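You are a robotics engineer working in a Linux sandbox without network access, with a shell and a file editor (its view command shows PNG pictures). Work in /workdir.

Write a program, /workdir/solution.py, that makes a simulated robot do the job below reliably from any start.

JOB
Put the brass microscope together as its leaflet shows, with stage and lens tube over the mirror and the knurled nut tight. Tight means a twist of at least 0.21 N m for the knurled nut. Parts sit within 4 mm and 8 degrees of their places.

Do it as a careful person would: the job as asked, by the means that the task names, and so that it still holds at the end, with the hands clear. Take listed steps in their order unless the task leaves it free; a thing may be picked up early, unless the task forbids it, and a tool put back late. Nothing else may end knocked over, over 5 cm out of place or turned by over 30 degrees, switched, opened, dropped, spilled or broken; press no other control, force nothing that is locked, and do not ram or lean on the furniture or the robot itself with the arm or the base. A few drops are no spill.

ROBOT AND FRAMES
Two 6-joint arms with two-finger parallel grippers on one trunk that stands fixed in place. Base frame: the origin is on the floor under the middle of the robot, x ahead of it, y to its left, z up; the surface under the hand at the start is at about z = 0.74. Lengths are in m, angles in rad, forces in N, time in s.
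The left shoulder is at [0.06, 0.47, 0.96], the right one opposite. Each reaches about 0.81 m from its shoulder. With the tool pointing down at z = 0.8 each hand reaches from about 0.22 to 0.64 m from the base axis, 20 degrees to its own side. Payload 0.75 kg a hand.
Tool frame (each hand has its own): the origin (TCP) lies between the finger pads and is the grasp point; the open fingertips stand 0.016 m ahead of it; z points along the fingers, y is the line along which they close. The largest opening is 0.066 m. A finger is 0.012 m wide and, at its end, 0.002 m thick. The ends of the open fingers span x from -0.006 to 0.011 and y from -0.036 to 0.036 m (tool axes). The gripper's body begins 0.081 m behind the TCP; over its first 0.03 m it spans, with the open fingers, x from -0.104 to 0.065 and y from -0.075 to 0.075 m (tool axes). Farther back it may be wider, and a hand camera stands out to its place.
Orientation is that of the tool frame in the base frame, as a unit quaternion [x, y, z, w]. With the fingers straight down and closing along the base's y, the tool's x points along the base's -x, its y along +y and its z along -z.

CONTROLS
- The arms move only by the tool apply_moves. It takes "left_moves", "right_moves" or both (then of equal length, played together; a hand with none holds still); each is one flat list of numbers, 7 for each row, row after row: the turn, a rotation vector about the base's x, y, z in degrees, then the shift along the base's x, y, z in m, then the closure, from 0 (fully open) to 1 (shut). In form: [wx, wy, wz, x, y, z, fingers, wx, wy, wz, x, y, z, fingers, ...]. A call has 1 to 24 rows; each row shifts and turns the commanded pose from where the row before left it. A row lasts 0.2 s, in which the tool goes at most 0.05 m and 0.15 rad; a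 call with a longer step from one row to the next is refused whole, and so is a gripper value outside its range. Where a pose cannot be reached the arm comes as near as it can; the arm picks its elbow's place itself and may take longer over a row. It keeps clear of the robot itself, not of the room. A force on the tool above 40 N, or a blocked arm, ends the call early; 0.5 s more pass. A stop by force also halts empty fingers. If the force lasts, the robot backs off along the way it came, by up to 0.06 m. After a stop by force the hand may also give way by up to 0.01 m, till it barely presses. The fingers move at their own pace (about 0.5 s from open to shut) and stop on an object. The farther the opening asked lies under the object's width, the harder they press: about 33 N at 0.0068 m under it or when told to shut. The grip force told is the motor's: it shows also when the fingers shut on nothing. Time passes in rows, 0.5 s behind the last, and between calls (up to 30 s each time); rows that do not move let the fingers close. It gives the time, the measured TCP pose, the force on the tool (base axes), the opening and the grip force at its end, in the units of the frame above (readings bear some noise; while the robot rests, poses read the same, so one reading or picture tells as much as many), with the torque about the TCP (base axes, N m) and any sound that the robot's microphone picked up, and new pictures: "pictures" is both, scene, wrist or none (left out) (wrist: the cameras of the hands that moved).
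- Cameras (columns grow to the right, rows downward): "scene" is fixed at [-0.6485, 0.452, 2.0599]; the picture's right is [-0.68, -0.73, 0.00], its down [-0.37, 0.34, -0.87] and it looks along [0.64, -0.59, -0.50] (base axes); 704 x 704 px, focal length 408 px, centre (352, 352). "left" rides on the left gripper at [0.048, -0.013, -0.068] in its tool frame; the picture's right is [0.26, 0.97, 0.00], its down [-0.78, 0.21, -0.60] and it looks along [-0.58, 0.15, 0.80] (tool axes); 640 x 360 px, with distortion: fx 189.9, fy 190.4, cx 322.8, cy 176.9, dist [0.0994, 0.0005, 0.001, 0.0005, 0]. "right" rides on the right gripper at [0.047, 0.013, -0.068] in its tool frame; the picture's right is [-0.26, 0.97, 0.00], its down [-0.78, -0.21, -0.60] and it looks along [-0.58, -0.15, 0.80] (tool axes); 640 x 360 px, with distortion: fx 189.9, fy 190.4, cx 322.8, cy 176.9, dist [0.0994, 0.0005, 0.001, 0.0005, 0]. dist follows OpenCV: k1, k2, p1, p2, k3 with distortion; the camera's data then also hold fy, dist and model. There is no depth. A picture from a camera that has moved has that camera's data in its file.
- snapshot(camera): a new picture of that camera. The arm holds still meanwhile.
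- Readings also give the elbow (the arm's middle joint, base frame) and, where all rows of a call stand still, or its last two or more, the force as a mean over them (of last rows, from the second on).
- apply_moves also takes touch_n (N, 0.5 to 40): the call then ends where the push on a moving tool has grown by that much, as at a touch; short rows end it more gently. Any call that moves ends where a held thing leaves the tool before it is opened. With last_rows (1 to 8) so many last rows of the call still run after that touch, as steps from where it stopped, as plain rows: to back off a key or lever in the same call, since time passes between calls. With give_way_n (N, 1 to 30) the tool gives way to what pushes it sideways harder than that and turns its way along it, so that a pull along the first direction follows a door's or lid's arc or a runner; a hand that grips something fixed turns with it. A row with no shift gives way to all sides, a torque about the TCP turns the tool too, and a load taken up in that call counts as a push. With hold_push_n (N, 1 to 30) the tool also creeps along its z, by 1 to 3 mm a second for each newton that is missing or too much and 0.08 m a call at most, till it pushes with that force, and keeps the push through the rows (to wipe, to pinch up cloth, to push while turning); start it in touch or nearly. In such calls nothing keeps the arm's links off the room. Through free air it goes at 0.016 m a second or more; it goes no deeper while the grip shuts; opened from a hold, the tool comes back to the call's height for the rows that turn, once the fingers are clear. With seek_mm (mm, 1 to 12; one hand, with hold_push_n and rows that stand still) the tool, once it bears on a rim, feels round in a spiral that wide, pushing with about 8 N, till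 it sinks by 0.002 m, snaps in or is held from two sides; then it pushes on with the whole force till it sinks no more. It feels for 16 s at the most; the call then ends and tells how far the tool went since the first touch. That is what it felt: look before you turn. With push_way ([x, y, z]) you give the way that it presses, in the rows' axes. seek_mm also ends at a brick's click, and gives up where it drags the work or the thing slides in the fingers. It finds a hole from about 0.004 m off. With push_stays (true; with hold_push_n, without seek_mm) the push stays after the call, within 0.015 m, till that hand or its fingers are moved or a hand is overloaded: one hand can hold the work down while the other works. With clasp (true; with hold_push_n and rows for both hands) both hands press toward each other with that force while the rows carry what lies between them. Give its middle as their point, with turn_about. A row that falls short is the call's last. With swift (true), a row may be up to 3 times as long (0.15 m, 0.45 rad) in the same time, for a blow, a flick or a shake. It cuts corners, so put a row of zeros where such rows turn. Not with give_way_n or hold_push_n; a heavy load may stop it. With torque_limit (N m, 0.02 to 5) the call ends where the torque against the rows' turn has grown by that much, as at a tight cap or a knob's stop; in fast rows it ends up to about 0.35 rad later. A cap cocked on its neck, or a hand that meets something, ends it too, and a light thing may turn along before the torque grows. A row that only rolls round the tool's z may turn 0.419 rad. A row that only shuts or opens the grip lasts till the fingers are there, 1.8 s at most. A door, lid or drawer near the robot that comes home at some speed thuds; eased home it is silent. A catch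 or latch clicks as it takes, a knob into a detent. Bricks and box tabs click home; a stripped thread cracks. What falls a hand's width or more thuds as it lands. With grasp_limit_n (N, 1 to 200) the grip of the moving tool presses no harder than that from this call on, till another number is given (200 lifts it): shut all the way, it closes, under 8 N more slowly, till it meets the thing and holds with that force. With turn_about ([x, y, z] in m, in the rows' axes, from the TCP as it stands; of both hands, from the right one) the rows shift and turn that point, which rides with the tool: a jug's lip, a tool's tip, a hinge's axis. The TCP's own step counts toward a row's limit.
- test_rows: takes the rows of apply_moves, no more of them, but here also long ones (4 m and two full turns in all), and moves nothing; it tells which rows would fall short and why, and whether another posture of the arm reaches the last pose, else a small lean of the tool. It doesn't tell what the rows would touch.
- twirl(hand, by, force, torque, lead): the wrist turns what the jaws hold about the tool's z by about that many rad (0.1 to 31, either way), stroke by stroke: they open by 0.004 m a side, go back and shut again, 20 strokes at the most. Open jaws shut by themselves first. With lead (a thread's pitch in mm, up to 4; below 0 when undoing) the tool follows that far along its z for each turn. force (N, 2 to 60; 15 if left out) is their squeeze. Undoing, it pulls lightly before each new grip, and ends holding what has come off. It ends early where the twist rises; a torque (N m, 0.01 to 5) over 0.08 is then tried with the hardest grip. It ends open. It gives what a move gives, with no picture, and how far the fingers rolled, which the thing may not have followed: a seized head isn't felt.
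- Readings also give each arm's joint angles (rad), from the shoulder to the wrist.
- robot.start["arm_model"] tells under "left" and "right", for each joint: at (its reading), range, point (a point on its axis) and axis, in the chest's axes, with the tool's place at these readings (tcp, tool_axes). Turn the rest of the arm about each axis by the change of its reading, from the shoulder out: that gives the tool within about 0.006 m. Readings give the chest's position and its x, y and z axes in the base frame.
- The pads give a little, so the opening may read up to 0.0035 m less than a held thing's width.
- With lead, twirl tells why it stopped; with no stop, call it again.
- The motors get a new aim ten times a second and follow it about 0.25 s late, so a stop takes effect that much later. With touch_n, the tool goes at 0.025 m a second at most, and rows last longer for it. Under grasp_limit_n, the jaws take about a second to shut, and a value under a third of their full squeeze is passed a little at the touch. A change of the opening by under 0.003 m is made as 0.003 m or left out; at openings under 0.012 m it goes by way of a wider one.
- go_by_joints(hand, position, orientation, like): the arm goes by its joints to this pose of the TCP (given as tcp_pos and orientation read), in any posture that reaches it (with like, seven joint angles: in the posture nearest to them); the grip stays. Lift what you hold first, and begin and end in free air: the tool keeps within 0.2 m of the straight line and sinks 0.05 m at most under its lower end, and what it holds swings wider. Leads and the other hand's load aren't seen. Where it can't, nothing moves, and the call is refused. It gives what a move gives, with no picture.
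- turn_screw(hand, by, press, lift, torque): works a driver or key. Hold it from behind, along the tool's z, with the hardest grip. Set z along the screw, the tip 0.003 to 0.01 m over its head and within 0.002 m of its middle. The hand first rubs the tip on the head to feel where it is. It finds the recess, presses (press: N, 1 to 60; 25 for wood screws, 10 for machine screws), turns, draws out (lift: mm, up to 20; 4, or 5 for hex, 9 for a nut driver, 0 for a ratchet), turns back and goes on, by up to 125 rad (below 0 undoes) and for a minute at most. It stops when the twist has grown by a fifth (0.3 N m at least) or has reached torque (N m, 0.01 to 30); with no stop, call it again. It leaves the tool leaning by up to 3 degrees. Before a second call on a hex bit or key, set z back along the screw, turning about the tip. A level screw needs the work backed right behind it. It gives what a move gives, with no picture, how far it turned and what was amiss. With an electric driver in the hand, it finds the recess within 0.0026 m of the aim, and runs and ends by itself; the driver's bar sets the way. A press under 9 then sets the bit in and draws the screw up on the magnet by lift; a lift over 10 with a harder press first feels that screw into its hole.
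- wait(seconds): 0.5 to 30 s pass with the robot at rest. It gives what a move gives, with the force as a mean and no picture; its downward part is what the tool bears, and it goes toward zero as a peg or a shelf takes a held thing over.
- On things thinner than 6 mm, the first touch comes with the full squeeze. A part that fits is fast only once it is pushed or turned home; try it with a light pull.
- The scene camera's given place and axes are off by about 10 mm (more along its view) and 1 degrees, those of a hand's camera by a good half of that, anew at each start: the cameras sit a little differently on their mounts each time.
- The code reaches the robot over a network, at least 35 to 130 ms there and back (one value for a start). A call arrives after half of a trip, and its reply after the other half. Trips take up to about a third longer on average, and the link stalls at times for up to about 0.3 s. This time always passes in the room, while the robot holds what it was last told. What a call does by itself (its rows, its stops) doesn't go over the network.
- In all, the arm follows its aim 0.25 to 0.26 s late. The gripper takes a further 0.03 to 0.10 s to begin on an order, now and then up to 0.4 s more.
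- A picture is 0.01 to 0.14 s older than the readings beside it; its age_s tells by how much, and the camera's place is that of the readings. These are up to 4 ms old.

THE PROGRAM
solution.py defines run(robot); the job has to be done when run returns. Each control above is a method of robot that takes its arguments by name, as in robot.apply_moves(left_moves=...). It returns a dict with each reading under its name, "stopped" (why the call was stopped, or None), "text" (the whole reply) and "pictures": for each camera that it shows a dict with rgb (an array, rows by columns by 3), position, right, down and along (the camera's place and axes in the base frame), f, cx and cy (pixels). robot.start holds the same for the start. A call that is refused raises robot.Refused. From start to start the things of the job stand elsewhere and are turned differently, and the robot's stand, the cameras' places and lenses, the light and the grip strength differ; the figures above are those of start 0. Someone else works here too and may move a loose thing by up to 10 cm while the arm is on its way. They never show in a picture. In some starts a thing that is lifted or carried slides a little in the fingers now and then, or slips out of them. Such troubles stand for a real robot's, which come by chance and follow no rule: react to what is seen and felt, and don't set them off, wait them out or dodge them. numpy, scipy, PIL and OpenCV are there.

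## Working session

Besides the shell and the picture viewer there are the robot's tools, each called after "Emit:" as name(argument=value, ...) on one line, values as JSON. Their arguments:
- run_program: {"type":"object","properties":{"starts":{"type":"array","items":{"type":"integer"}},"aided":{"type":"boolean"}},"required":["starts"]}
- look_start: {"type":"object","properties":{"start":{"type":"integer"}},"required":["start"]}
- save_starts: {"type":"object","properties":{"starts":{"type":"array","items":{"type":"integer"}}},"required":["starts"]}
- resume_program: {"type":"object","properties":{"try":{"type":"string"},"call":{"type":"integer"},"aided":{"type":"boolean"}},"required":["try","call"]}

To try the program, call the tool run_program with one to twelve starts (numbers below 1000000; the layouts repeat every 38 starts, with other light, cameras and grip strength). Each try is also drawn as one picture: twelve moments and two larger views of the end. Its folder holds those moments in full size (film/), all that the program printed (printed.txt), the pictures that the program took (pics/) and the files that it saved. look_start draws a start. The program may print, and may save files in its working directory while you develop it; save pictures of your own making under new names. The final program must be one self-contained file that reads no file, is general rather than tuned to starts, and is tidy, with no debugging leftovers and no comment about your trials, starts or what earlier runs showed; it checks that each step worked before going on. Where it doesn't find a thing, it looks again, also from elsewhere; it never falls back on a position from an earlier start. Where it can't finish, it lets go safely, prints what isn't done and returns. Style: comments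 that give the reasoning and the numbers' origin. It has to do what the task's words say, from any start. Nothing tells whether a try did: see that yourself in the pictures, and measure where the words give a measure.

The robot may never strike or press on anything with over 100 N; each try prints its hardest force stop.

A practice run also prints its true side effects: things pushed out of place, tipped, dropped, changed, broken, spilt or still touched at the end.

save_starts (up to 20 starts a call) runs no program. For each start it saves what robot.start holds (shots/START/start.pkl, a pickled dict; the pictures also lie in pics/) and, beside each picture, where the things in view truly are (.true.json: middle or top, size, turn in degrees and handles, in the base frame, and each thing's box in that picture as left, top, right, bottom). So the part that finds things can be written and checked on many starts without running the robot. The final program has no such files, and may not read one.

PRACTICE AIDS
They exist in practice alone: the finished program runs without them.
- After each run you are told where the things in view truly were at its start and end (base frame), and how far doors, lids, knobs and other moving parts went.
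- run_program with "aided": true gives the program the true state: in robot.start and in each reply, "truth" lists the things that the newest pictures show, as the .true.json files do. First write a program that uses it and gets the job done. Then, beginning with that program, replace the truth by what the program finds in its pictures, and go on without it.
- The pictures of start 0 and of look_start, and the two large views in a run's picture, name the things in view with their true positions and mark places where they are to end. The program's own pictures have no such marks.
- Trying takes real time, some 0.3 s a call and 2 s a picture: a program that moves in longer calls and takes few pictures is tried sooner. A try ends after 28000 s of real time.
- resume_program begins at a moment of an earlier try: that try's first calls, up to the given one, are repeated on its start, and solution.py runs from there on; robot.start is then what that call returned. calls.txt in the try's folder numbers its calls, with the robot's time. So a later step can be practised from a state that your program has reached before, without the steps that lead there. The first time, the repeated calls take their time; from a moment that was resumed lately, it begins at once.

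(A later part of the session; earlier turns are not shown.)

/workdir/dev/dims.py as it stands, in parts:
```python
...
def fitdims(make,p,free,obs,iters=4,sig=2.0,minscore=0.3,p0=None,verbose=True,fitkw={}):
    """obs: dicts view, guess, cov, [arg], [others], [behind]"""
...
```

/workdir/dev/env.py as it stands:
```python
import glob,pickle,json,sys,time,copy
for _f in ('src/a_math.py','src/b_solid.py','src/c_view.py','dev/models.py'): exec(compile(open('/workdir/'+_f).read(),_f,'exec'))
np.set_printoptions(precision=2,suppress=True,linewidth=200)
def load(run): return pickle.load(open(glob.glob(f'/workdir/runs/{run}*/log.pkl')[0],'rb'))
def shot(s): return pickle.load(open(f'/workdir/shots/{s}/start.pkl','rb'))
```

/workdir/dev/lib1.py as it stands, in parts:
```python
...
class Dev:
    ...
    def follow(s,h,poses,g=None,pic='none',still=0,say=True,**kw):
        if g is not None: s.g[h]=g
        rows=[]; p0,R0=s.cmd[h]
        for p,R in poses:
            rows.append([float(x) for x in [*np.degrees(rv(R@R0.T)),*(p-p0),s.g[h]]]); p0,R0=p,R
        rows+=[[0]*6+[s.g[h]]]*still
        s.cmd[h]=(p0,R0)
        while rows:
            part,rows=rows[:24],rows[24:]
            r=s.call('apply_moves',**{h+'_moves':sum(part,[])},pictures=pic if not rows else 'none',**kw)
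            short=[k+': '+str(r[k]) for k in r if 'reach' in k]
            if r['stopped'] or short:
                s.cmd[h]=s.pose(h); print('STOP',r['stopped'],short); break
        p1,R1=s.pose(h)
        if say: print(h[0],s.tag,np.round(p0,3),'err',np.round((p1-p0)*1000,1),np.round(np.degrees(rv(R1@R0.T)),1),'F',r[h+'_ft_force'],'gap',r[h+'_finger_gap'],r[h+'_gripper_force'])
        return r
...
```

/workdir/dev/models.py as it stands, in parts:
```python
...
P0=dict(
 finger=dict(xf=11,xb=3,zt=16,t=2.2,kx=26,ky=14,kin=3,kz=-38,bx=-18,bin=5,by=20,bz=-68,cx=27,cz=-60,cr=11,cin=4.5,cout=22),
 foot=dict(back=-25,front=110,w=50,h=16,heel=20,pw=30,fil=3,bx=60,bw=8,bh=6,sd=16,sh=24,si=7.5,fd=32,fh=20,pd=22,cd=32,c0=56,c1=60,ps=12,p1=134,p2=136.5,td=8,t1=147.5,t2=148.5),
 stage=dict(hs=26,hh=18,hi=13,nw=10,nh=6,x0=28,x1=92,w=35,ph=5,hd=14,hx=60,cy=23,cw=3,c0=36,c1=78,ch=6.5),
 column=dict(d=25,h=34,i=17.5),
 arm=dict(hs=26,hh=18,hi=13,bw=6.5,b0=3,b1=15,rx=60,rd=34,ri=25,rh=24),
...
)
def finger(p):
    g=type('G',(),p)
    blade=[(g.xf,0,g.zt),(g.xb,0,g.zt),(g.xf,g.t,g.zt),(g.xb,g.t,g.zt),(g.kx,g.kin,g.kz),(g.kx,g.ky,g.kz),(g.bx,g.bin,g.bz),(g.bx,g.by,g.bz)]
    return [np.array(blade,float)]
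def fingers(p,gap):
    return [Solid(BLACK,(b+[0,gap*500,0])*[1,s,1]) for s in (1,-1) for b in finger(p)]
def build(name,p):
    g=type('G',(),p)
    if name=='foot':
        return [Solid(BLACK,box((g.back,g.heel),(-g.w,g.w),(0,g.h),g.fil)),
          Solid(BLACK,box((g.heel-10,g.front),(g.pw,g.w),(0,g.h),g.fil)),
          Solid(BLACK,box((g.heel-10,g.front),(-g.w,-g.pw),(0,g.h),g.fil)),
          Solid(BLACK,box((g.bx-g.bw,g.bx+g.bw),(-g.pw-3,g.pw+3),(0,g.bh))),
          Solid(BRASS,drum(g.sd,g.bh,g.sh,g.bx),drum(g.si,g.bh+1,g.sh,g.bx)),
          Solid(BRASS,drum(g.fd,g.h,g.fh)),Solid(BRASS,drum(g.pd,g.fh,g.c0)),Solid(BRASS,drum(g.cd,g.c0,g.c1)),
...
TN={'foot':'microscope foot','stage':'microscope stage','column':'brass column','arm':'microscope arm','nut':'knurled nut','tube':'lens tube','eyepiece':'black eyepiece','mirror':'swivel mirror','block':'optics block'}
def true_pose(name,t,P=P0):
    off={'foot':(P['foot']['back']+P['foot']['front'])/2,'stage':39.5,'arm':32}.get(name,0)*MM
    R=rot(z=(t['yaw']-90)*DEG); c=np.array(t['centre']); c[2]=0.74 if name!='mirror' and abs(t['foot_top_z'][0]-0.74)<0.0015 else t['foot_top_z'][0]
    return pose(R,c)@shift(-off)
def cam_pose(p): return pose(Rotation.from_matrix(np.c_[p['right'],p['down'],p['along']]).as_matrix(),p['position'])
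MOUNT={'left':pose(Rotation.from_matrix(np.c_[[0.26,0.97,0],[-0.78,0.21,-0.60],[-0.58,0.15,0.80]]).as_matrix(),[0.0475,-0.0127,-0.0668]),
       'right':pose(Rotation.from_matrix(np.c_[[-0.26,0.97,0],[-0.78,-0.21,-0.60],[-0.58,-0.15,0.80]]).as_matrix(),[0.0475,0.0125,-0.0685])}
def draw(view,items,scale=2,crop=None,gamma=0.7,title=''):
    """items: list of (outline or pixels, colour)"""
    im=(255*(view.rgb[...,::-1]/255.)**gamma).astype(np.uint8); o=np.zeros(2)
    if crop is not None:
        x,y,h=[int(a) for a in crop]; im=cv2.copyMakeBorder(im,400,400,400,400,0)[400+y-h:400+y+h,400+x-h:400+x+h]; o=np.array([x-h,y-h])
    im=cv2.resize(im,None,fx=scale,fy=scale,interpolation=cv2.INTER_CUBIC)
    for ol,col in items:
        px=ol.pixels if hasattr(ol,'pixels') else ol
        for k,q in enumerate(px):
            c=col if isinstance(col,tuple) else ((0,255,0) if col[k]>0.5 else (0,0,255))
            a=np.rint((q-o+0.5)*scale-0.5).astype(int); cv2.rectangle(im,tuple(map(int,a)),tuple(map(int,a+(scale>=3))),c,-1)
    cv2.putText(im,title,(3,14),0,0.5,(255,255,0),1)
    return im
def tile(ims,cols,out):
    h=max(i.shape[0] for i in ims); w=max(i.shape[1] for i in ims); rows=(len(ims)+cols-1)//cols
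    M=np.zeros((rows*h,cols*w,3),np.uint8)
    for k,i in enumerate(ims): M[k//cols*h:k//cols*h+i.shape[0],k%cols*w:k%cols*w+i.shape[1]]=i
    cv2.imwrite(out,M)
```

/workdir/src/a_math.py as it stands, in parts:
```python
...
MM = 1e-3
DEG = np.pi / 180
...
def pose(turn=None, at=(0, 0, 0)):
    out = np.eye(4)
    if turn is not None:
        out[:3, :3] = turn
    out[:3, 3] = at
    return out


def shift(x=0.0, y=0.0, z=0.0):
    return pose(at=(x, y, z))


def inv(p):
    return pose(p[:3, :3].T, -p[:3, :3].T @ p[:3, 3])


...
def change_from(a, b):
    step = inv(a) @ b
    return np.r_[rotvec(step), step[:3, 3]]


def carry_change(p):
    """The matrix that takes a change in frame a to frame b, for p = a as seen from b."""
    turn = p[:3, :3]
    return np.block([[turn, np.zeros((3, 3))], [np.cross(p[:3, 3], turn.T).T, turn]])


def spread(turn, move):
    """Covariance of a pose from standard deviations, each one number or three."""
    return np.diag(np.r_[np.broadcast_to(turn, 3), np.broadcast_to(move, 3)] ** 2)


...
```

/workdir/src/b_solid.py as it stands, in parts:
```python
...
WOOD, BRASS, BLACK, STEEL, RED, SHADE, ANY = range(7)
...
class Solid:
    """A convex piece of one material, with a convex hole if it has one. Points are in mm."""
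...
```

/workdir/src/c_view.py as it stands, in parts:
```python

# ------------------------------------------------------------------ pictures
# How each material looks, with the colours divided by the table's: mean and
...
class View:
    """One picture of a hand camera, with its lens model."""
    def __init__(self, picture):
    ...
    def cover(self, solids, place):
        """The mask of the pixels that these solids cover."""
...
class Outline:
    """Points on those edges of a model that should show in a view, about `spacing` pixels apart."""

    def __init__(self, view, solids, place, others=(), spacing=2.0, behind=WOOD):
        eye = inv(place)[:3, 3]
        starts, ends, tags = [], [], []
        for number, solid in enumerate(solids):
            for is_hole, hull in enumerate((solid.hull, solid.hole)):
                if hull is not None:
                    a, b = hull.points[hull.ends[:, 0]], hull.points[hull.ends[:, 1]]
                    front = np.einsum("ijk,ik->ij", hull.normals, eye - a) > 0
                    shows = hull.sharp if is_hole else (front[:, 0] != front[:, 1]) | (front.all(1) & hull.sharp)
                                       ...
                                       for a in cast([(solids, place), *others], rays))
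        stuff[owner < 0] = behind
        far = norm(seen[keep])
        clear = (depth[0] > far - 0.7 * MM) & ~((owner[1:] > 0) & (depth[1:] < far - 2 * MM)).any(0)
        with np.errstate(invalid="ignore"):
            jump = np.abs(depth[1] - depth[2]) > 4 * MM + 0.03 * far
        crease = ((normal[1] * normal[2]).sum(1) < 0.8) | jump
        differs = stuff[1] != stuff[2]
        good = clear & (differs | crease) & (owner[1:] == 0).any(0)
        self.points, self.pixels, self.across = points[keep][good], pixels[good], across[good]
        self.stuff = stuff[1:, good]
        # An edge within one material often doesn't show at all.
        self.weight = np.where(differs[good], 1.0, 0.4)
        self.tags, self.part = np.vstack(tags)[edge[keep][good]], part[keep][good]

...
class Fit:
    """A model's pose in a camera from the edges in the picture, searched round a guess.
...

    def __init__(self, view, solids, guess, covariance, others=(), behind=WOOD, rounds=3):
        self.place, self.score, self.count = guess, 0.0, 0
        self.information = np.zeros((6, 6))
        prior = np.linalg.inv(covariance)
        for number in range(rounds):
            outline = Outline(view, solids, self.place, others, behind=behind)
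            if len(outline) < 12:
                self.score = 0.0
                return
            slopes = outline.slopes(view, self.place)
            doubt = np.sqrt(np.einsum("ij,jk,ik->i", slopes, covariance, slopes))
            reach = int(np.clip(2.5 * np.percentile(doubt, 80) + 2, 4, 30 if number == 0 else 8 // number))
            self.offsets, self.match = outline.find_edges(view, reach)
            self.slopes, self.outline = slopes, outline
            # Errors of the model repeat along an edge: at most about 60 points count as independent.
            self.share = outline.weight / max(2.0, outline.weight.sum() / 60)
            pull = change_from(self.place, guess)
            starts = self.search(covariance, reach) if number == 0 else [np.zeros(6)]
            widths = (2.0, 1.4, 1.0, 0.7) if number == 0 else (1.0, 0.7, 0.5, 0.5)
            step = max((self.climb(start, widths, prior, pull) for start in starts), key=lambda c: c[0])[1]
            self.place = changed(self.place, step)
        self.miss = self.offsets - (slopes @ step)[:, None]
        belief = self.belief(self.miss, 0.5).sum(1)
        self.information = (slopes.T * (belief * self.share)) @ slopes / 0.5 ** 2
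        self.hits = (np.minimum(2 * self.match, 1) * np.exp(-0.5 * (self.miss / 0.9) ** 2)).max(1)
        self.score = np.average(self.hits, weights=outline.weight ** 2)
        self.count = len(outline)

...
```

View /workdir/pics/f.png

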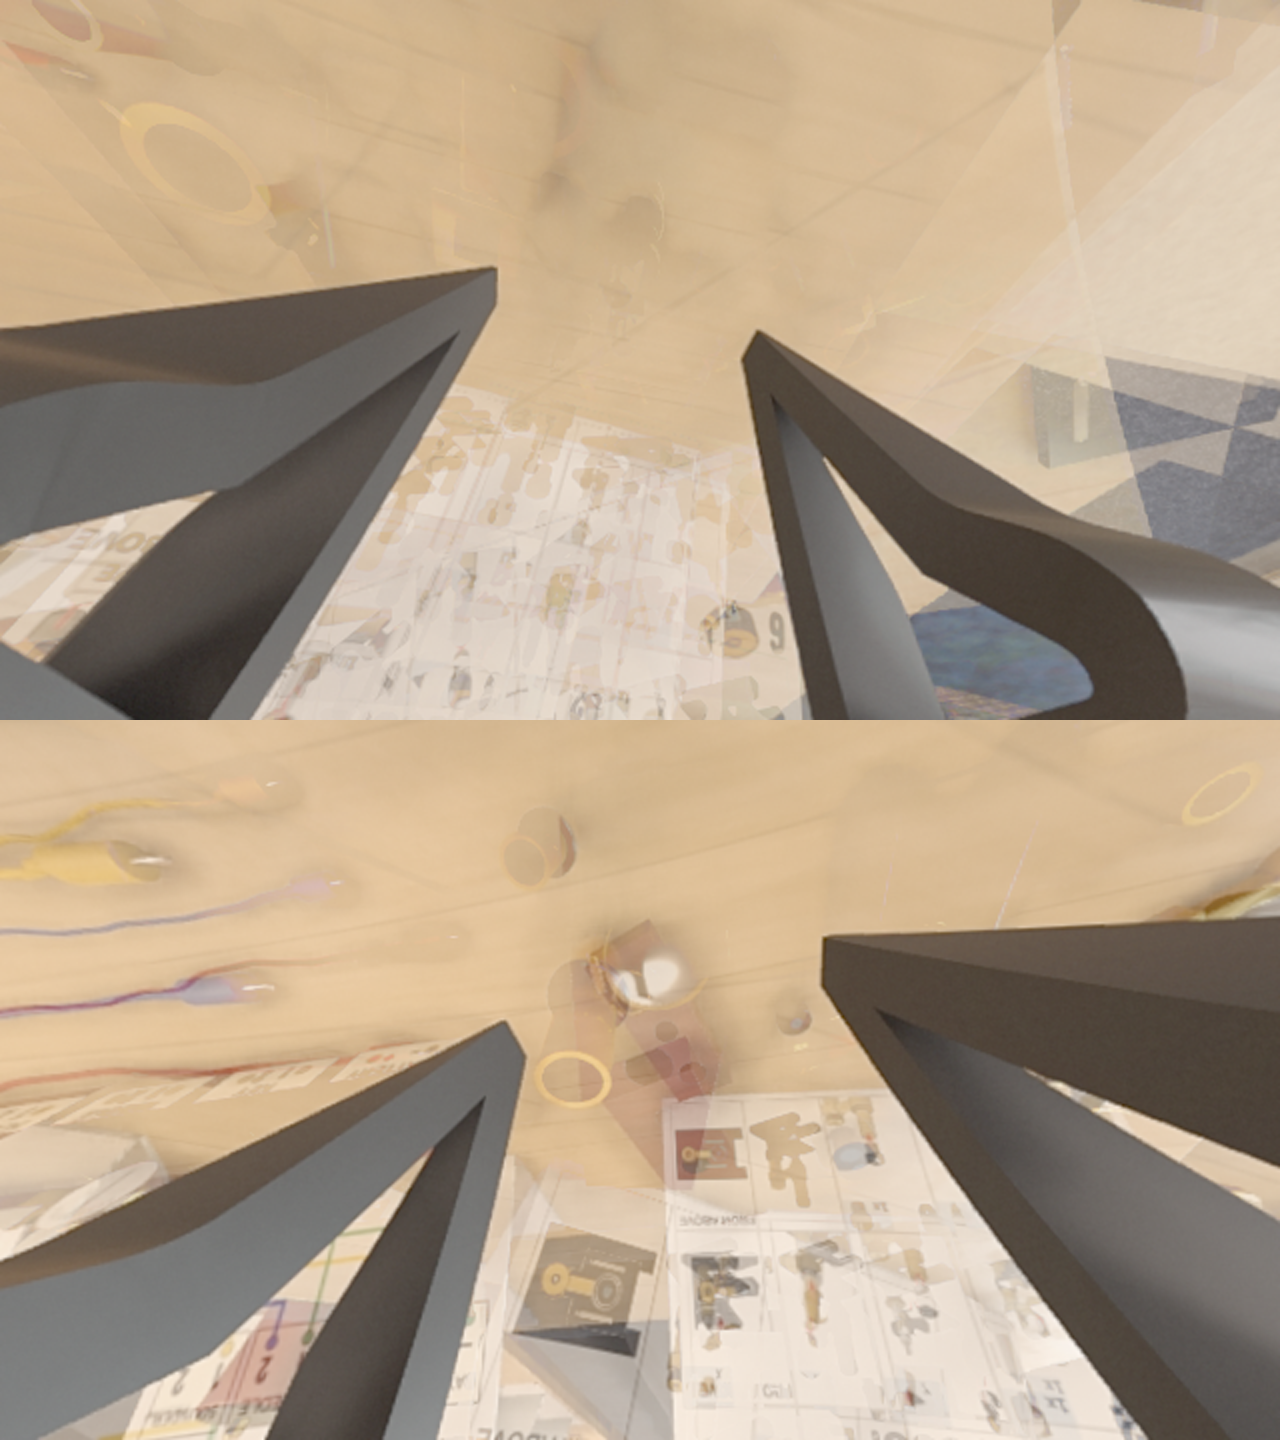

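```bash
cd /workdir; python3 - <<'EOF'
import re
s=open('src/c_view.py').read()
s=s.replace("def __init__(self, view, solids, place, others=(), spacing=2.0, behind=WOOD):","def __init__(self, view, solids, place, others=(), spacing=2.0, behind=WOOD, creases=True):")
s=s.replace("good = clear & (differs | crease) &","good = clear & (differs | crease & creases) &")
s=s.replace("others=(), behind=WOOD, rounds=3):","others=(), behind=WOOD, creases=True, rounds=3):")
s=s.replace("outline = Outline(view, solids, self.place, others, behind=behind)","outline = Outline(view, solids, self.place, others, behind=behind, creases=creases)")
open('src/c_view.py','w').write(s)
s=open('dev/env.py').read()
s=s.replace("'dev/models.py')","'dev/models.py','dev/dims.py')")
s+='''
def tcp_pose(r,h): return pose(Rotation.from_quat(r[h+'_orientation']).as_matrix(),r[h+'_tcp_pos'])
def states(L):
    r={}
    for i,e in enumerate(L):
        r=dict(r); r.update(e[2]); r['pictures']=e[2].get('pictures',{})
        T=dict(r.get('T',{})); T.update({t['name']:t for t in e[2].get('truth',[])}); r['T']=T; r['i']=i; r['tag']=e[3] if len(e)>3 else ''
        yield r
'''
open('dev/env.py','w').write(s)
EOF
cat > /tmp/t.py <<'EOF'
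exec(open('/workdir/dev/env.py').read())
for h in ('left','right'):
    M=[inv(tcp_pose(r,h))@cam_pose(r['pictures'][h]) for r in map(shot,range(0,40,3))]
    C=np.array([change_from(MOUNT[h],m) for m in M]); print(h,C.mean(0)*[57.3,57.3,57.3,1e3,1e3,1e3],C.std(0)*[57.3,57.3,57.3,1e3,1e3,1e3])
    print(np.array([m[:3,3]*1000 for m in M]))
    print(np.round(np.mean([m[:3,:3] for m in M],0),4).tolist())
EOF
python3 /tmp/t.py
```

```text
left [ 0.08  0.04  0.15 -0.1  -0.07  0.08] [0.05 0.05 0.07 0.78 0.57 0.61]
[[ 46.53 -12.4  -66.8 ]
 [ 47.68 -11.26 -66.52]
 [ 47.54 -13.66 -66.64]
 [ 47.04 -13.79 -66.63]
 [ 46.75 -12.08 -66.52]
 [ 46.45 -11.46 -66.09]
 [ 48.39 -12.18 -67.16]
 [ 48.56 -12.52 -66.71]
 [ 48.02 -13.68 -66.8 ]
 [ 46.74 -13.42 -66.74]
 [ 48.52 -13.15 -66.82]
 [ 47.12 -13.48 -66.79]
 [ 48.62 -13.05 -66.82]
 [ 46.78 -13.12 -66.67]]
[[0.256, -0.7757, -0.5768], [0.9667, 0.2056, 0.1526], [0.0003, -0.5967, 0.8025]]
right [ 0.11 -0.06 -0.12 -0.14  0.11 -0.05] [0.05 0.04 0.06 0.65 0.48 0.39]
[[ 46.68  12.51 -68.41]
 [ 47.45  13.64 -68.69]
 [ 47.59  11.78 -68.83]
 [ 47.63  11.45 -68.84]
 [ 46.34  12.9  -68.62]
 [ 46.86  13.07 -68.68]
 [ 47.98  12.55 -68.17]
 [ 48.43  13.04 -68.65]
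 [ 47.76  11.76 -68.69]
 [ 47.29  11.7  -68.38]
 [ 47.96  12.1  -68.59]
 [ 47.34  11.57 -68.59]
 [ 48.45  12.77 -68.72]
 [ 46.99  12.02 -68.62]]
[[-0.2567, -0.7758, -0.5764], [0.9665, -0.2063, -0.1528], [-0.0004, -0.5963, 0.8028]]
```

```bash
cd /workdir; python3 - <<'EOF'
s=open('dev/models.py').read()
a=s.index(" finger=dict("); b=s.index("\n",a)
s=s[:a]+" finger=dict(xf=10,xb=3,zt=16,t=2.2,kx=22,ky=12,kin=2.5,bx=-9,bin=2.5,by=12,cx=40,cz=-58,cin=4,cout=26,ex=26,ez=-40),"+s[b:]
a=s.index("def finger(p):"); b=s.index("def build(")
s=s[:a]+'''def finger(p):
    g=type('G',(),p)
    tip=[(g.xf,0,g.zt),(g.xb,0,g.zt),(g.xf,g.t,g.zt),(g.xb,g.t,g.zt)]
    knee=[(g.kx,g.kin,-28),(g.kx,g.ky,-28),(g.bx,g.bin,-28),(g.bx,g.by,-28)]
    root=[(g.kx+0.5,g.kin-0.5,-26),(g.kx+0.5,g.ky+0.5,-26),(g.bx-0.5,g.bin-0.5,-26),(g.bx-0.5,g.by+0.5,-26),
          (g.cx,g.cin,g.cz+8),(g.cx,g.cout,g.cz+8),(g.cx,g.cin,-72),(g.cx,g.cout,-72),(-24,g.cin,-72),(-24,g.cout,-72)]
    return np.array(tip+knee,float),np.array(root,float)
def fingers(p,gap,k=(0,)):
    return [Solid(BLACK,(finger(p)[i]+[0,gap*500,0])*[1,s,1]) for s in (1,-1) for i in k]
'''+s[b:]
a=s.index("MOUNT="); b=s.index("def draw(")
s=s[:a]+'''MOUNT={h:pose(Rotation.from_matrix([[0.2564*s,-0.7757,-0.5766],[0.9666,0.206*s,0.1527*s],[0,-0.5965,0.8026]]).as_matrix(),[0.0475,-0.0127*s,z]) for h,s,z in (('left',1,-0.0667),('right',-1,-0.0686))}
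'''+s[b:]
open('dev/models.py','w').write(s)
EOF
cat > /tmp/t.py <<'EOF'
exec(open('/workdir/dev/env.py').read())
obs=[]
def mcov(h):
    C=carry_change(MOUNT[h]); return C@spread(0.6*DEG,4*MM)@C.T
p=P0['finger']
def ob(r,h):
    gap=r[h+'_finger_gap']; g=inv(MOUNT[h])
    return dict(view=View(r['pictures'][h]),guess=g,cov=mcov(h),arg=gap,behind=ANY,h=h)
for s in range(40):
    r=shot(s)
    for h in ('left','right'): obs.append(ob(r,h))
for o in obs: o['others']=[(fingers(p,o['arg'],(1,)),o['guess'])]
for k in range(2):
    p=fitdims(fingers,p,['xf','xb','zt','t','kx','ky','bx','bin'],obs,iters=3,sig=4,minscore=0.25,fitkw=dict(creases=False))
    for o in obs: o['others']=[(fingers(p,o['arg'],(1,)),o['fit'].place)]
print(p)
for h in ('left','right'):
    C=np.array([change_from(MOUNT[h],inv(o['fit'].place)) for o in obs if o['h']==h])*[57.3,57.3,57.3,1e3,1e3,1e3]; print(h,C.mean(0),C.std(0))
print(np.array([o['fit'].score for o in obs]))
tile([draw(o['view'],[(o['fit'].outline,o['fit'].hits)],scale=1,title='%.2f'%o['fit'].score) for o in obs[:12]],3,'/workdir/pics/f.png')
EOF
time python3 /tmp/t.py
```

```text
0 score 0.733 xf=8.37 xb=1.22 zt=15.25 t=2.1 kx=20.0 ky=12.06 bx=-11.0 bin=2.26
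1 score 0.729 xf=9.16 xb=1.37 zt=14.1 t=2.02 kx=20.36 ky=12.16 bx=-10.78 bin=2.27
2 score 0.745 xf=9.76 xb=1.21 zt=12.97 t=1.94 kx=20.4 ky=12.35 bx=-10.73 bin=2.32
sd xf=0.44 xb=0.44 zt=0.08 t=0.07 kx=0.44 ky=0.09 bx=0.44 bin=0.05
0 score 0.778 xf=9.41 xb=-0.05 zt=12.3 t=1.65 kx=19.84 ky=12.43 bx=-11.59 bin=2.35
1 score 0.798 xf=9.62 xb=-0.3 zt=12.02 t=1.37 kx=19.71 ky=12.69 bx=-11.99 bin=2.51
2 score 0.799 xf=9.82 xb=-0.25 zt=11.9 t=1.11 kx=19.62 ky=13.06 bx=-12.35 bin=2.75
sd xf=0.44 xb=0.44 zt=0.08 t=0.08 kx=0.44 ky=0.11 bx=0.45 bin=0.05
{'xf': 9.82, 'xb': -0.25, 'zt': 11.9, 't': 1.11, 'kx': 19.62, 'ky': 13.06, 'kin': 2.5, 'bx': -12.35, 'bin': 2.75, 'by': 12, 'cx': 40, 'cz': -58, 'cin': 4, 'cout': 26, 'ex': 26, 'ez': -40}
left [ 0.09 -0.67 -0.04  1.6   1.91 -2.8 ] [0.5  0.5  0.68 3.63 2.85 6.04]
right [-0.    0.38  0.5  -0.22  1.5  -1.17] [0.47 0.46 0.59 3.31 2.59 5.86]
[0.48 0.93 0.75 0.71 0.85 0.72 0.49 0.65 0.78 0.94 0.84 0.92 0.68 0.94 0.75 0.81 0.63 0.71 0.86 0.96 0.89 0.95 0.4  0.78 0.61 0.84 0.74 0.8  0.56 0.76 0.78 0.87 0.75 0.87 0.72 0.93 0.51 0.7  0.81
 0.71 0.88 0.94 0.61 0.57 0.75 0.76 0.72 0.92 0.94 0.87 0.79 0.6  0.88 0.91 0.91 0.8  0.91 0.89 0.87 0.87 0.84 0.92 0.76 0.84 0.91 0.95 0.86 0.83 0.71 0.68 0.91 0.96 0.71 0.98 0.83 0.87 0.87 0.93
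 0.87 0.94]
real	0m14.697s
user	0m26.474s
sys	0m1.820s
```

View /workdir/pics/f.png

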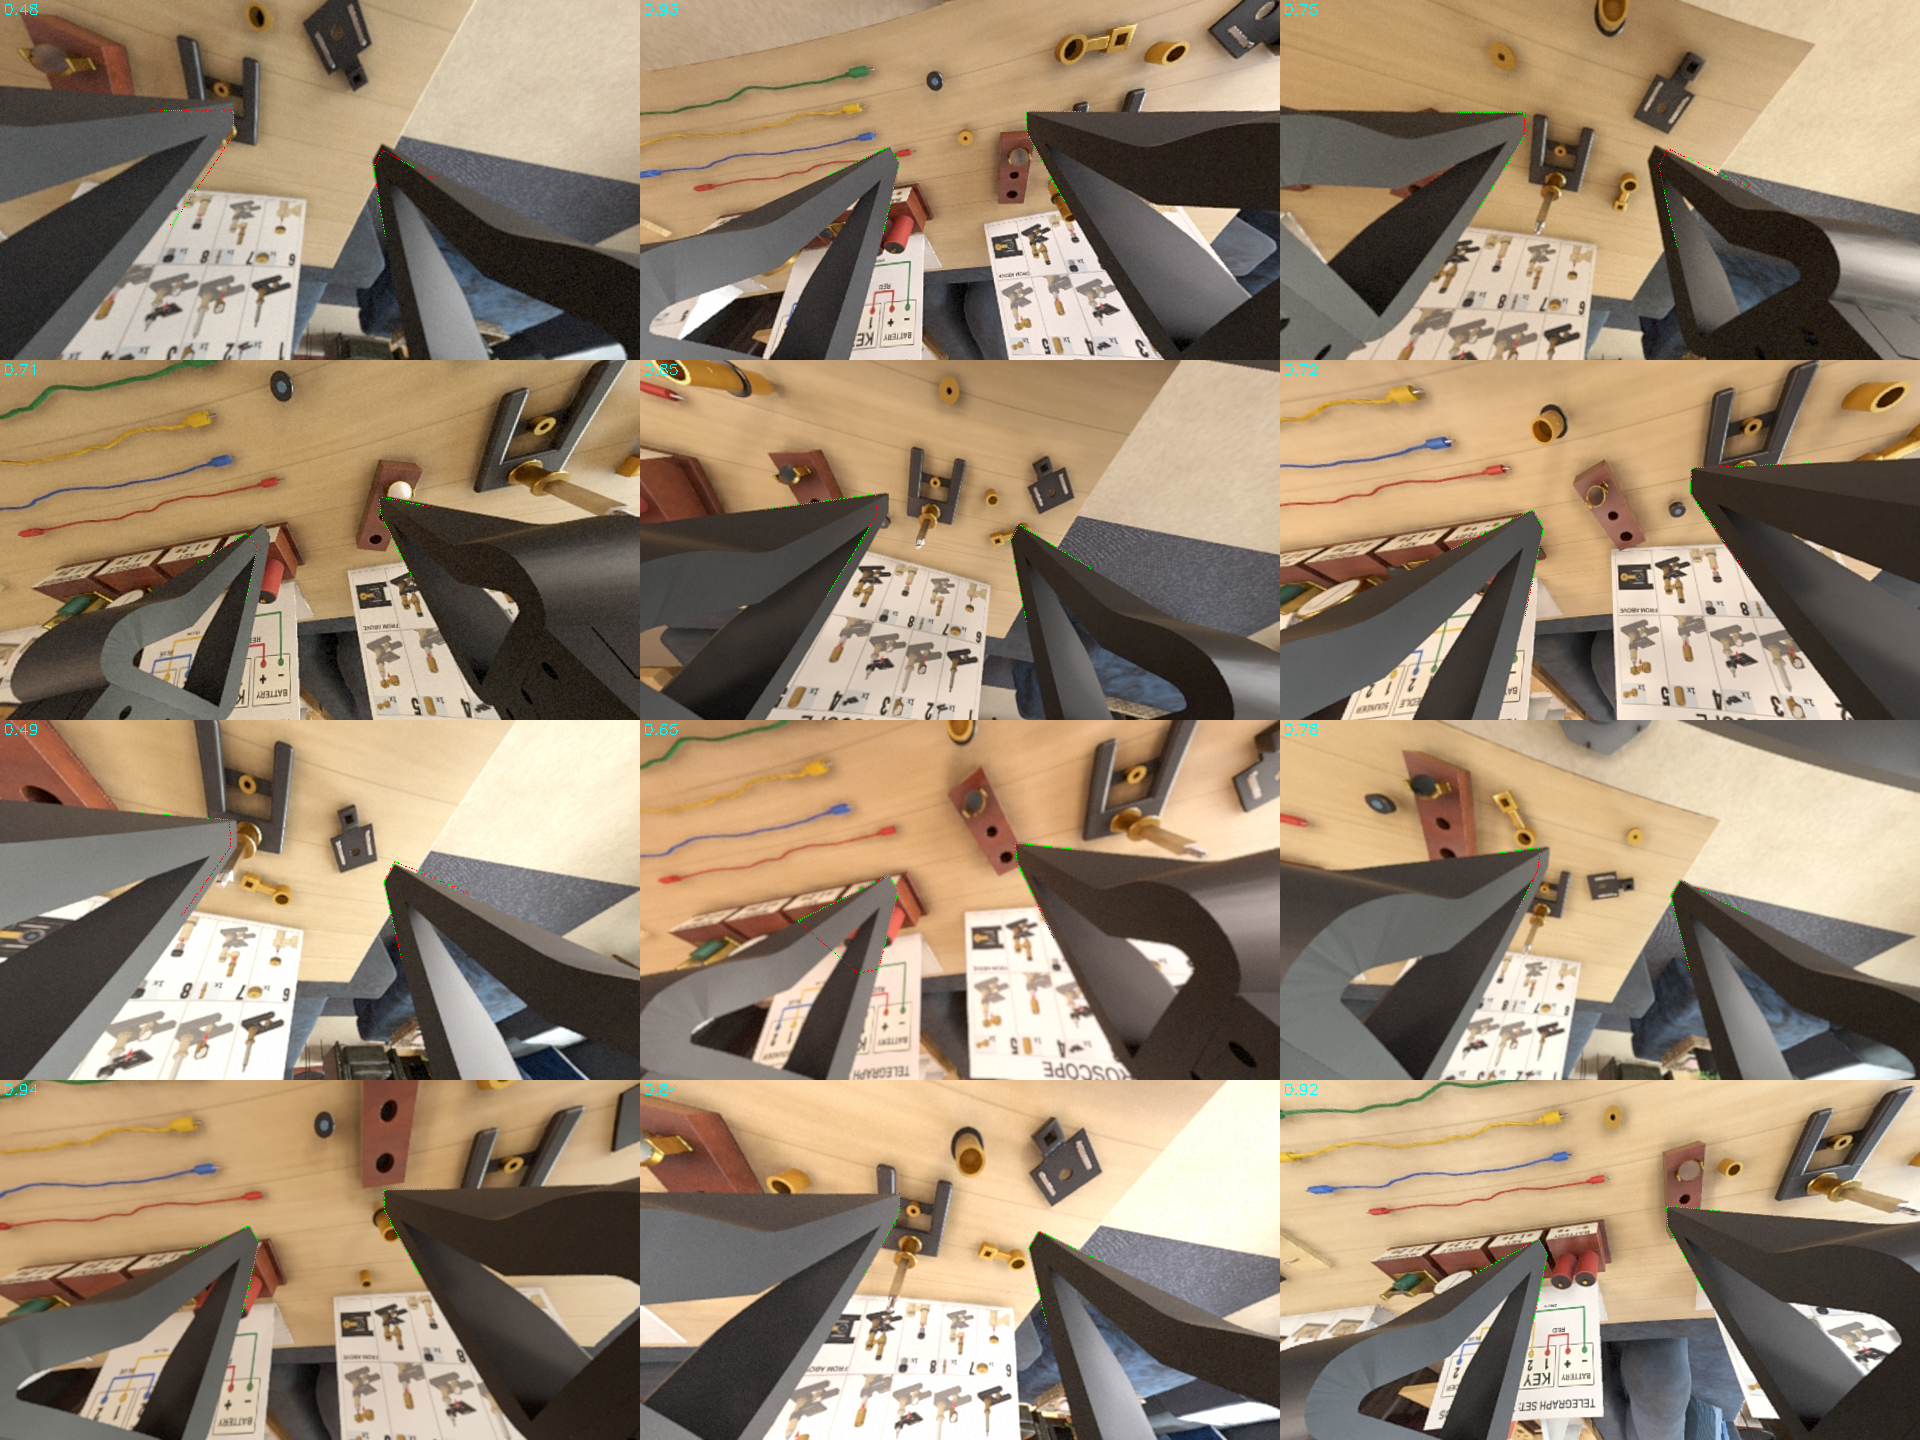

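```bash
cd /workdir; python3 - <<'EOF'
s=open('dev/models.py').read()
s=s.replace("finger=dict(xf=10,xb=3,zt=16,t=2.2,kx=22,ky=12,kin=2.5,bx=-9,bin=2.5,by=12,","finger=dict(xf=9.8,xb=0,zt=13,t=1.6,kx=19.7,ky=12.6,kin=2.5,bx=-12,bin=2.5,by=12,")
open('dev/models.py','w').write(s)
s=open('dev/env.py').read()
s+='''
def mcov(h,a=0.6,b=4):
    C=carry_change(MOUNT[h]); return C@spread(a*DEG,b*MM)@C.T
def hide(view,mount,gap):
    view.hidden=cv2.dilate(view.cover(fingers(P0['finger'],gap,(0,1)),inv(mount)),np.ones((7,7),np.uint8))
def campics(L):
    for r in states(L):
        for h,p in r['pictures'].items():
            if h!='scene': yield r,h,p
def mount_of(L,h):
    ims=[p for r,c,p in campics(L) if c==h and r[h+'_finger_gap']>0.0652]
    v=View(dict(ims[0],rgb=np.percentile(np.array([p['rgb'] for p in ims]),75,axis=0).astype(np.uint8)))
    g=inv(MOUNT[h]); f=Fit(v,fingers(P0['finger'],0.066),g,mcov(h),[(fingers(P0['finger'],0.066,(1,)),g)],behind=ANY,creases=False)
    return inv(f.place),f.score
def obcov(tcp,obj,a=2.5,b=6,own=1.0):
    """covariance in the thing's frame for an error of the tool pose (about the wrist)"""
    C=carry_change(inv(obj)@tcp@shift(z=-0.1)); return C@spread(a*DEG,b*MM)@C.T+spread(0.5*DEG,own*MM)
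'''
open('dev/env.py','w').write(s)
EOF
cat > /tmp/t.py <<'EOF'
exec(open('/workdir/dev/env.py').read())
obs=[]
name='foot'; S=build(name,P0[name])
for run in ('005','006','007'):
    L=load(run); M={h:mount_of(L,h) for h in ('left','right')}; print(run,[(change_from(MOUNT[h],M[h][0])*[57.3,57.3,57.3,1e3,1e3,1e3],M[h][1]) for h in M])
    T0={t['name']:t for t in json.load(open(f'/workdir/shots/{2 if run=="007" else 0}/pics/000_scene.true.json'))} if 0 else None
    for r,h,p in campics(L):
        t=r['T'].get(TN[name])
        if t is None:
            t=[a for a in load('006')[0][2]['truth'] if a['name']==TN[name]][0]
        if t.get('tilt',0)>1: continue
        X=true_pose(name,t); tcp=tcp_pose(r,h); v=View(p); hide(v,M[h][0],r[h+'_finger_gap'])
        g=inv(tcp@M[h][0])@X
        if len(Outline(v,S,g))<150: continue
        o=dict(view=v,guess=g,cov=obcov(tcp,X),tag=f'{run} {r["i"]} {h}',X=X,tcp=tcp,mount=M[h][0],h=h)
        f=Fit(v,S,g,o['cov']); o['fit']=f; obs.append(o)
        e=change_from(tcp,X@inv(f.place)@inv(M[h][0]))
        print(o['tag'],len(f.outline),'%.2f'%f.score,e*[57.3,57.3,57.3,1e3,1e3,1e3])
pickle.dump(0,open('/tmp/x','wb'))
obs.sort(key=lambda o:-len(o['fit'].outline))
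tile([draw(o['view'],[(o['fit'].outline,o['fit'].hits)],scale=1,title=o['tag']+' %.2f'%o['fit'].score) for o in obs[:15]],3,'/workdir/pics/f.png')
EOF
time python3 /tmp/t.py
```

```text
005 [(array([-1.09, -0.56, -0.06,  1.39,  5.77, -1.44]), np.float64(0.35287335815805754)), (array([-0.19, -0.09,  0.93,  2.15,  5.55, -3.63]), np.float64(0.5401141270746953))]
005 0 left 239 0.54 [-0.09  1.33  0.13 -1.24 15.   -3.74]
006 [(array([-0.63, -0.07, -0.64,  8.37,  6.91,  1.02]), np.float64(0.6555949789332117)), (array([-0.11,  0.56,  0.52,  0.97,  5.51, -4.1 ]), np.float64(0.748589484514814))]
006 0 left 252 0.56 [ 0.57  1.3   0.94 -3.81 10.16 -2.81]
006 7 left 197 0.71 [ 0.7  -0.    0.71  9.33 -5.25  0.96]
006 10 left 487 0.62 [0.64 0.29 1.53 7.14 3.91 3.32]
006 22 left 443 0.55 [0.76 1.14 1.68 6.28 5.92 1.88]
006 25 left 384 0.68 [ 1.19 -0.34  1.45  5.41  3.38  1.93]
006 31 left 560 0.51 [0.35 0.49 1.44 4.6  2.14 1.55]
006 34 left 186 0.27 [ 1.09 -0.5  -1.49  4.62  5.96 -2.93]
006 37 left 643 0.48 [1.03 1.02 1.99 3.88 4.22 0.15]
006 40 left 517 0.42 [ 1.56  1.53 -0.65 -1.86  9.67  1.69]
006 43 left 592 0.42 [ 3.67  0.99  1.14  1.22 -2.91 -8.78]
006 49 left 526 0.48 [-0.66  0.9   1.09  3.18  2.54 -0.14]
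006 52 left 409 0.43 [-2.44 -0.3   0.71 -1.4   0.56 -0.04]
006 58 left 435 0.48 [ 0.13  1.34 -1.65 -3.74  1.11 -2.99]
006 61 left 787 0.42 [ 0.5  -0.23  0.8   1.01 -1.35  2.56]
006 64 left 653 0.44 [-0.2  -0.37  0.64  2.2  -1.12  2.87]
006 67 left 745 0.48 [-0.3  -0.32  0.98  0.54  1.02  3.01]
006 70 left 702 0.48 [-0.41  0.5   1.25 -4.56  1.54  1.51]
006 73 left 738 0.49 [-0.22 -0.56  1.19 -3.74  0.33  3.16]
006 76 left 769 0.53 [-0.25 -1.01  0.9   2.8  -2.31  0.84]
006 79 left 780 0.49 [ 0.61  0.88  1.08 -1.22  1.91  3.78]
006 82 left 783 0.40 [-0.34  1.58  1.38 -5.73  3.29  2.32]
006 85 left 838 0.41 [-1.53  0.78  0.98 -2.49  0.45  2.54]
006 88 left 867 0.49 [ 1.52 -0.46  0.86  2.73  1.14  0.76]
006 94 left 272 0.39 [ 1.03 -1.14  0.46 -2.77 -3.83 -8.62]
006 97 left 206 0.47 [-4.24  1.26 -4.55  1.51 -2.35  1.47]
006 102 right 332 0.30 [ 0.41 -0.55 -0.77 -0.09  0.71 12.2 ]
006 114 right 306 0.42 [ 1.61  0.09 -0.21 -4.17 -5.72  0.89]
006 117 right 302 0.39 [ 2.01 -0.1  -0.8  -3.23 -3.56  1.95]
007 [(array([ 1.09, -0.55,  0.96,  6.61,  0.87, -9.54]), np.float64(0.7343597499596769)), (array([-0.29, -0.75, -1.29, -7.62,  7.12, -2.67]), np.float64(0.6197802268994108))]
007 0 right 338 0.62 [ 1.91 -1.44 -2.15 -9.78  6.33 -5.36]
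007 0 left 372 0.73 [ 2.63  2.45  0.57  2.95  1.35 -0.15]
007 57 right 395 0.29 [-2.33 -1.41 -3.05  8.02  9.38  2.85]
007 59 right 397 0.28 [-2.12 -1.35 -3.13  7.85  9.7   3.91]
007 61 right 403 0.23 [-3.19 -2.38 -3.05 12.29  4.42  5.05]
007 66 right 291 0.68 [-1.16  0.87 -3.22  1.36  3.04 11.39]
007 68 right 317 0.65 [-1.38  1.31 -3.16  0.14  3.9   9.07]
007 73 right 175 0.43 [ -1.08  -2.95   0.56 -10.18   5.94   0.18]
007 85 left 348 0.55 [ 3.58  1.13 -1.91  0.65  7.01  1.02]
007 91 left 298 0.65 [-0.55  0.35 -3.13  0.31  2.42 -1.26]
007 92 left 288 0.64 [-0.11  2.17 -2.25 -2.39  2.21  0.41]
007 95 left 387 0.41 [ 1.4   1.59 -0.04  9.35 -0.99 -5.26]
007 99 right 357 0.38 [-1.27 -1.65 -3.1  10.55 13.    3.25]
007 101 right 356 0.36 [-2.18 -1.62 -3.15 10.42  9.39  3.19]
007 106 right 607 0.55 [-1.26 -0.22 -3.11  0.72  5.81 11.57]
007 108 right 548 0.56 [-1.38  0.74 -3.1  -1.46  5.14 12.97]
007 113 right 175 0.42 [-0.58 -3.21 -0.52 -5.8   4.91  4.95]
007 134 left 413 0.31 [ 1.61  1.08 -0.2   4.4  -0.16 -3.25]
007 138 right 369 0.34 [-3.34  0.07 -1.85  2.29  3.84  3.66]
007 140 right 364 0.31 [-4.05 -0.2  -1.87  2.68  2.62  1.85]
007 142 right 360 0.32 [-1.59 -0.38 -1.99  4.06 10.39  4.96]
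007 147 right 372 0.66 [-1.44  1.3  -3.01 -2.31  1.73 12.63]
007 149 right 422 0.63 [-0.76  0.68 -3.2  -0.57  5.21 14.98]
007 154 right 173 0.41 [-0.75 -4.45  1.13 -9.35  4.41 -0.35]
007 166 left 544 0.51 [-0.05  3.41 -2.62  2.8   0.95 -3.  ]
007 171 left 489 0.50 [ 1.03  2.82 -2.56  8.32  1.61 -1.72]
007 172 left 335 0.46 [-1.47  3.1  -2.66  0.75  1.62  0.07]
007 179 right 361 0.36 [-1.57 -0.92 -3.23  7.22 12.51  1.43]
007 181 right 364 0.37 [-3.46 -1.59 -2.91  9.3   8.05 -3.53]
007 186 right 398 0.63 [-0.94  0.05 -3.41  1.89  4.98 13.92]
007 188 right 398 0.63 [-1.    0.31 -3.39  1.    5.01 13.38]
007 225 left 552 0.59 [ 0.74 -3.81 -2.75 -3.3   4.35 -2.06]
007 227 left 574 0.57 [ 0.04 -4.15 -2.82 -2.3   2.83 -1.45]
007 244 left 634 0.60 [ 2.82  1.27  0.39  1.43  1.32 -2.38]
007 249 left 747 0.58 [ 2.78  1.02 -0.14  1.28  0.96 -0.65]
007 250 left 686 0.59 [ 2.19  1.18 -0.37  1.72  1.01 -0.25]
007 264 left 639 0.68 [ 2.52  1.49 -0.65  2.88  0.13  0.6 ]
real	0m6.179s
user	0m10.720s
sys	0m0.424s
```

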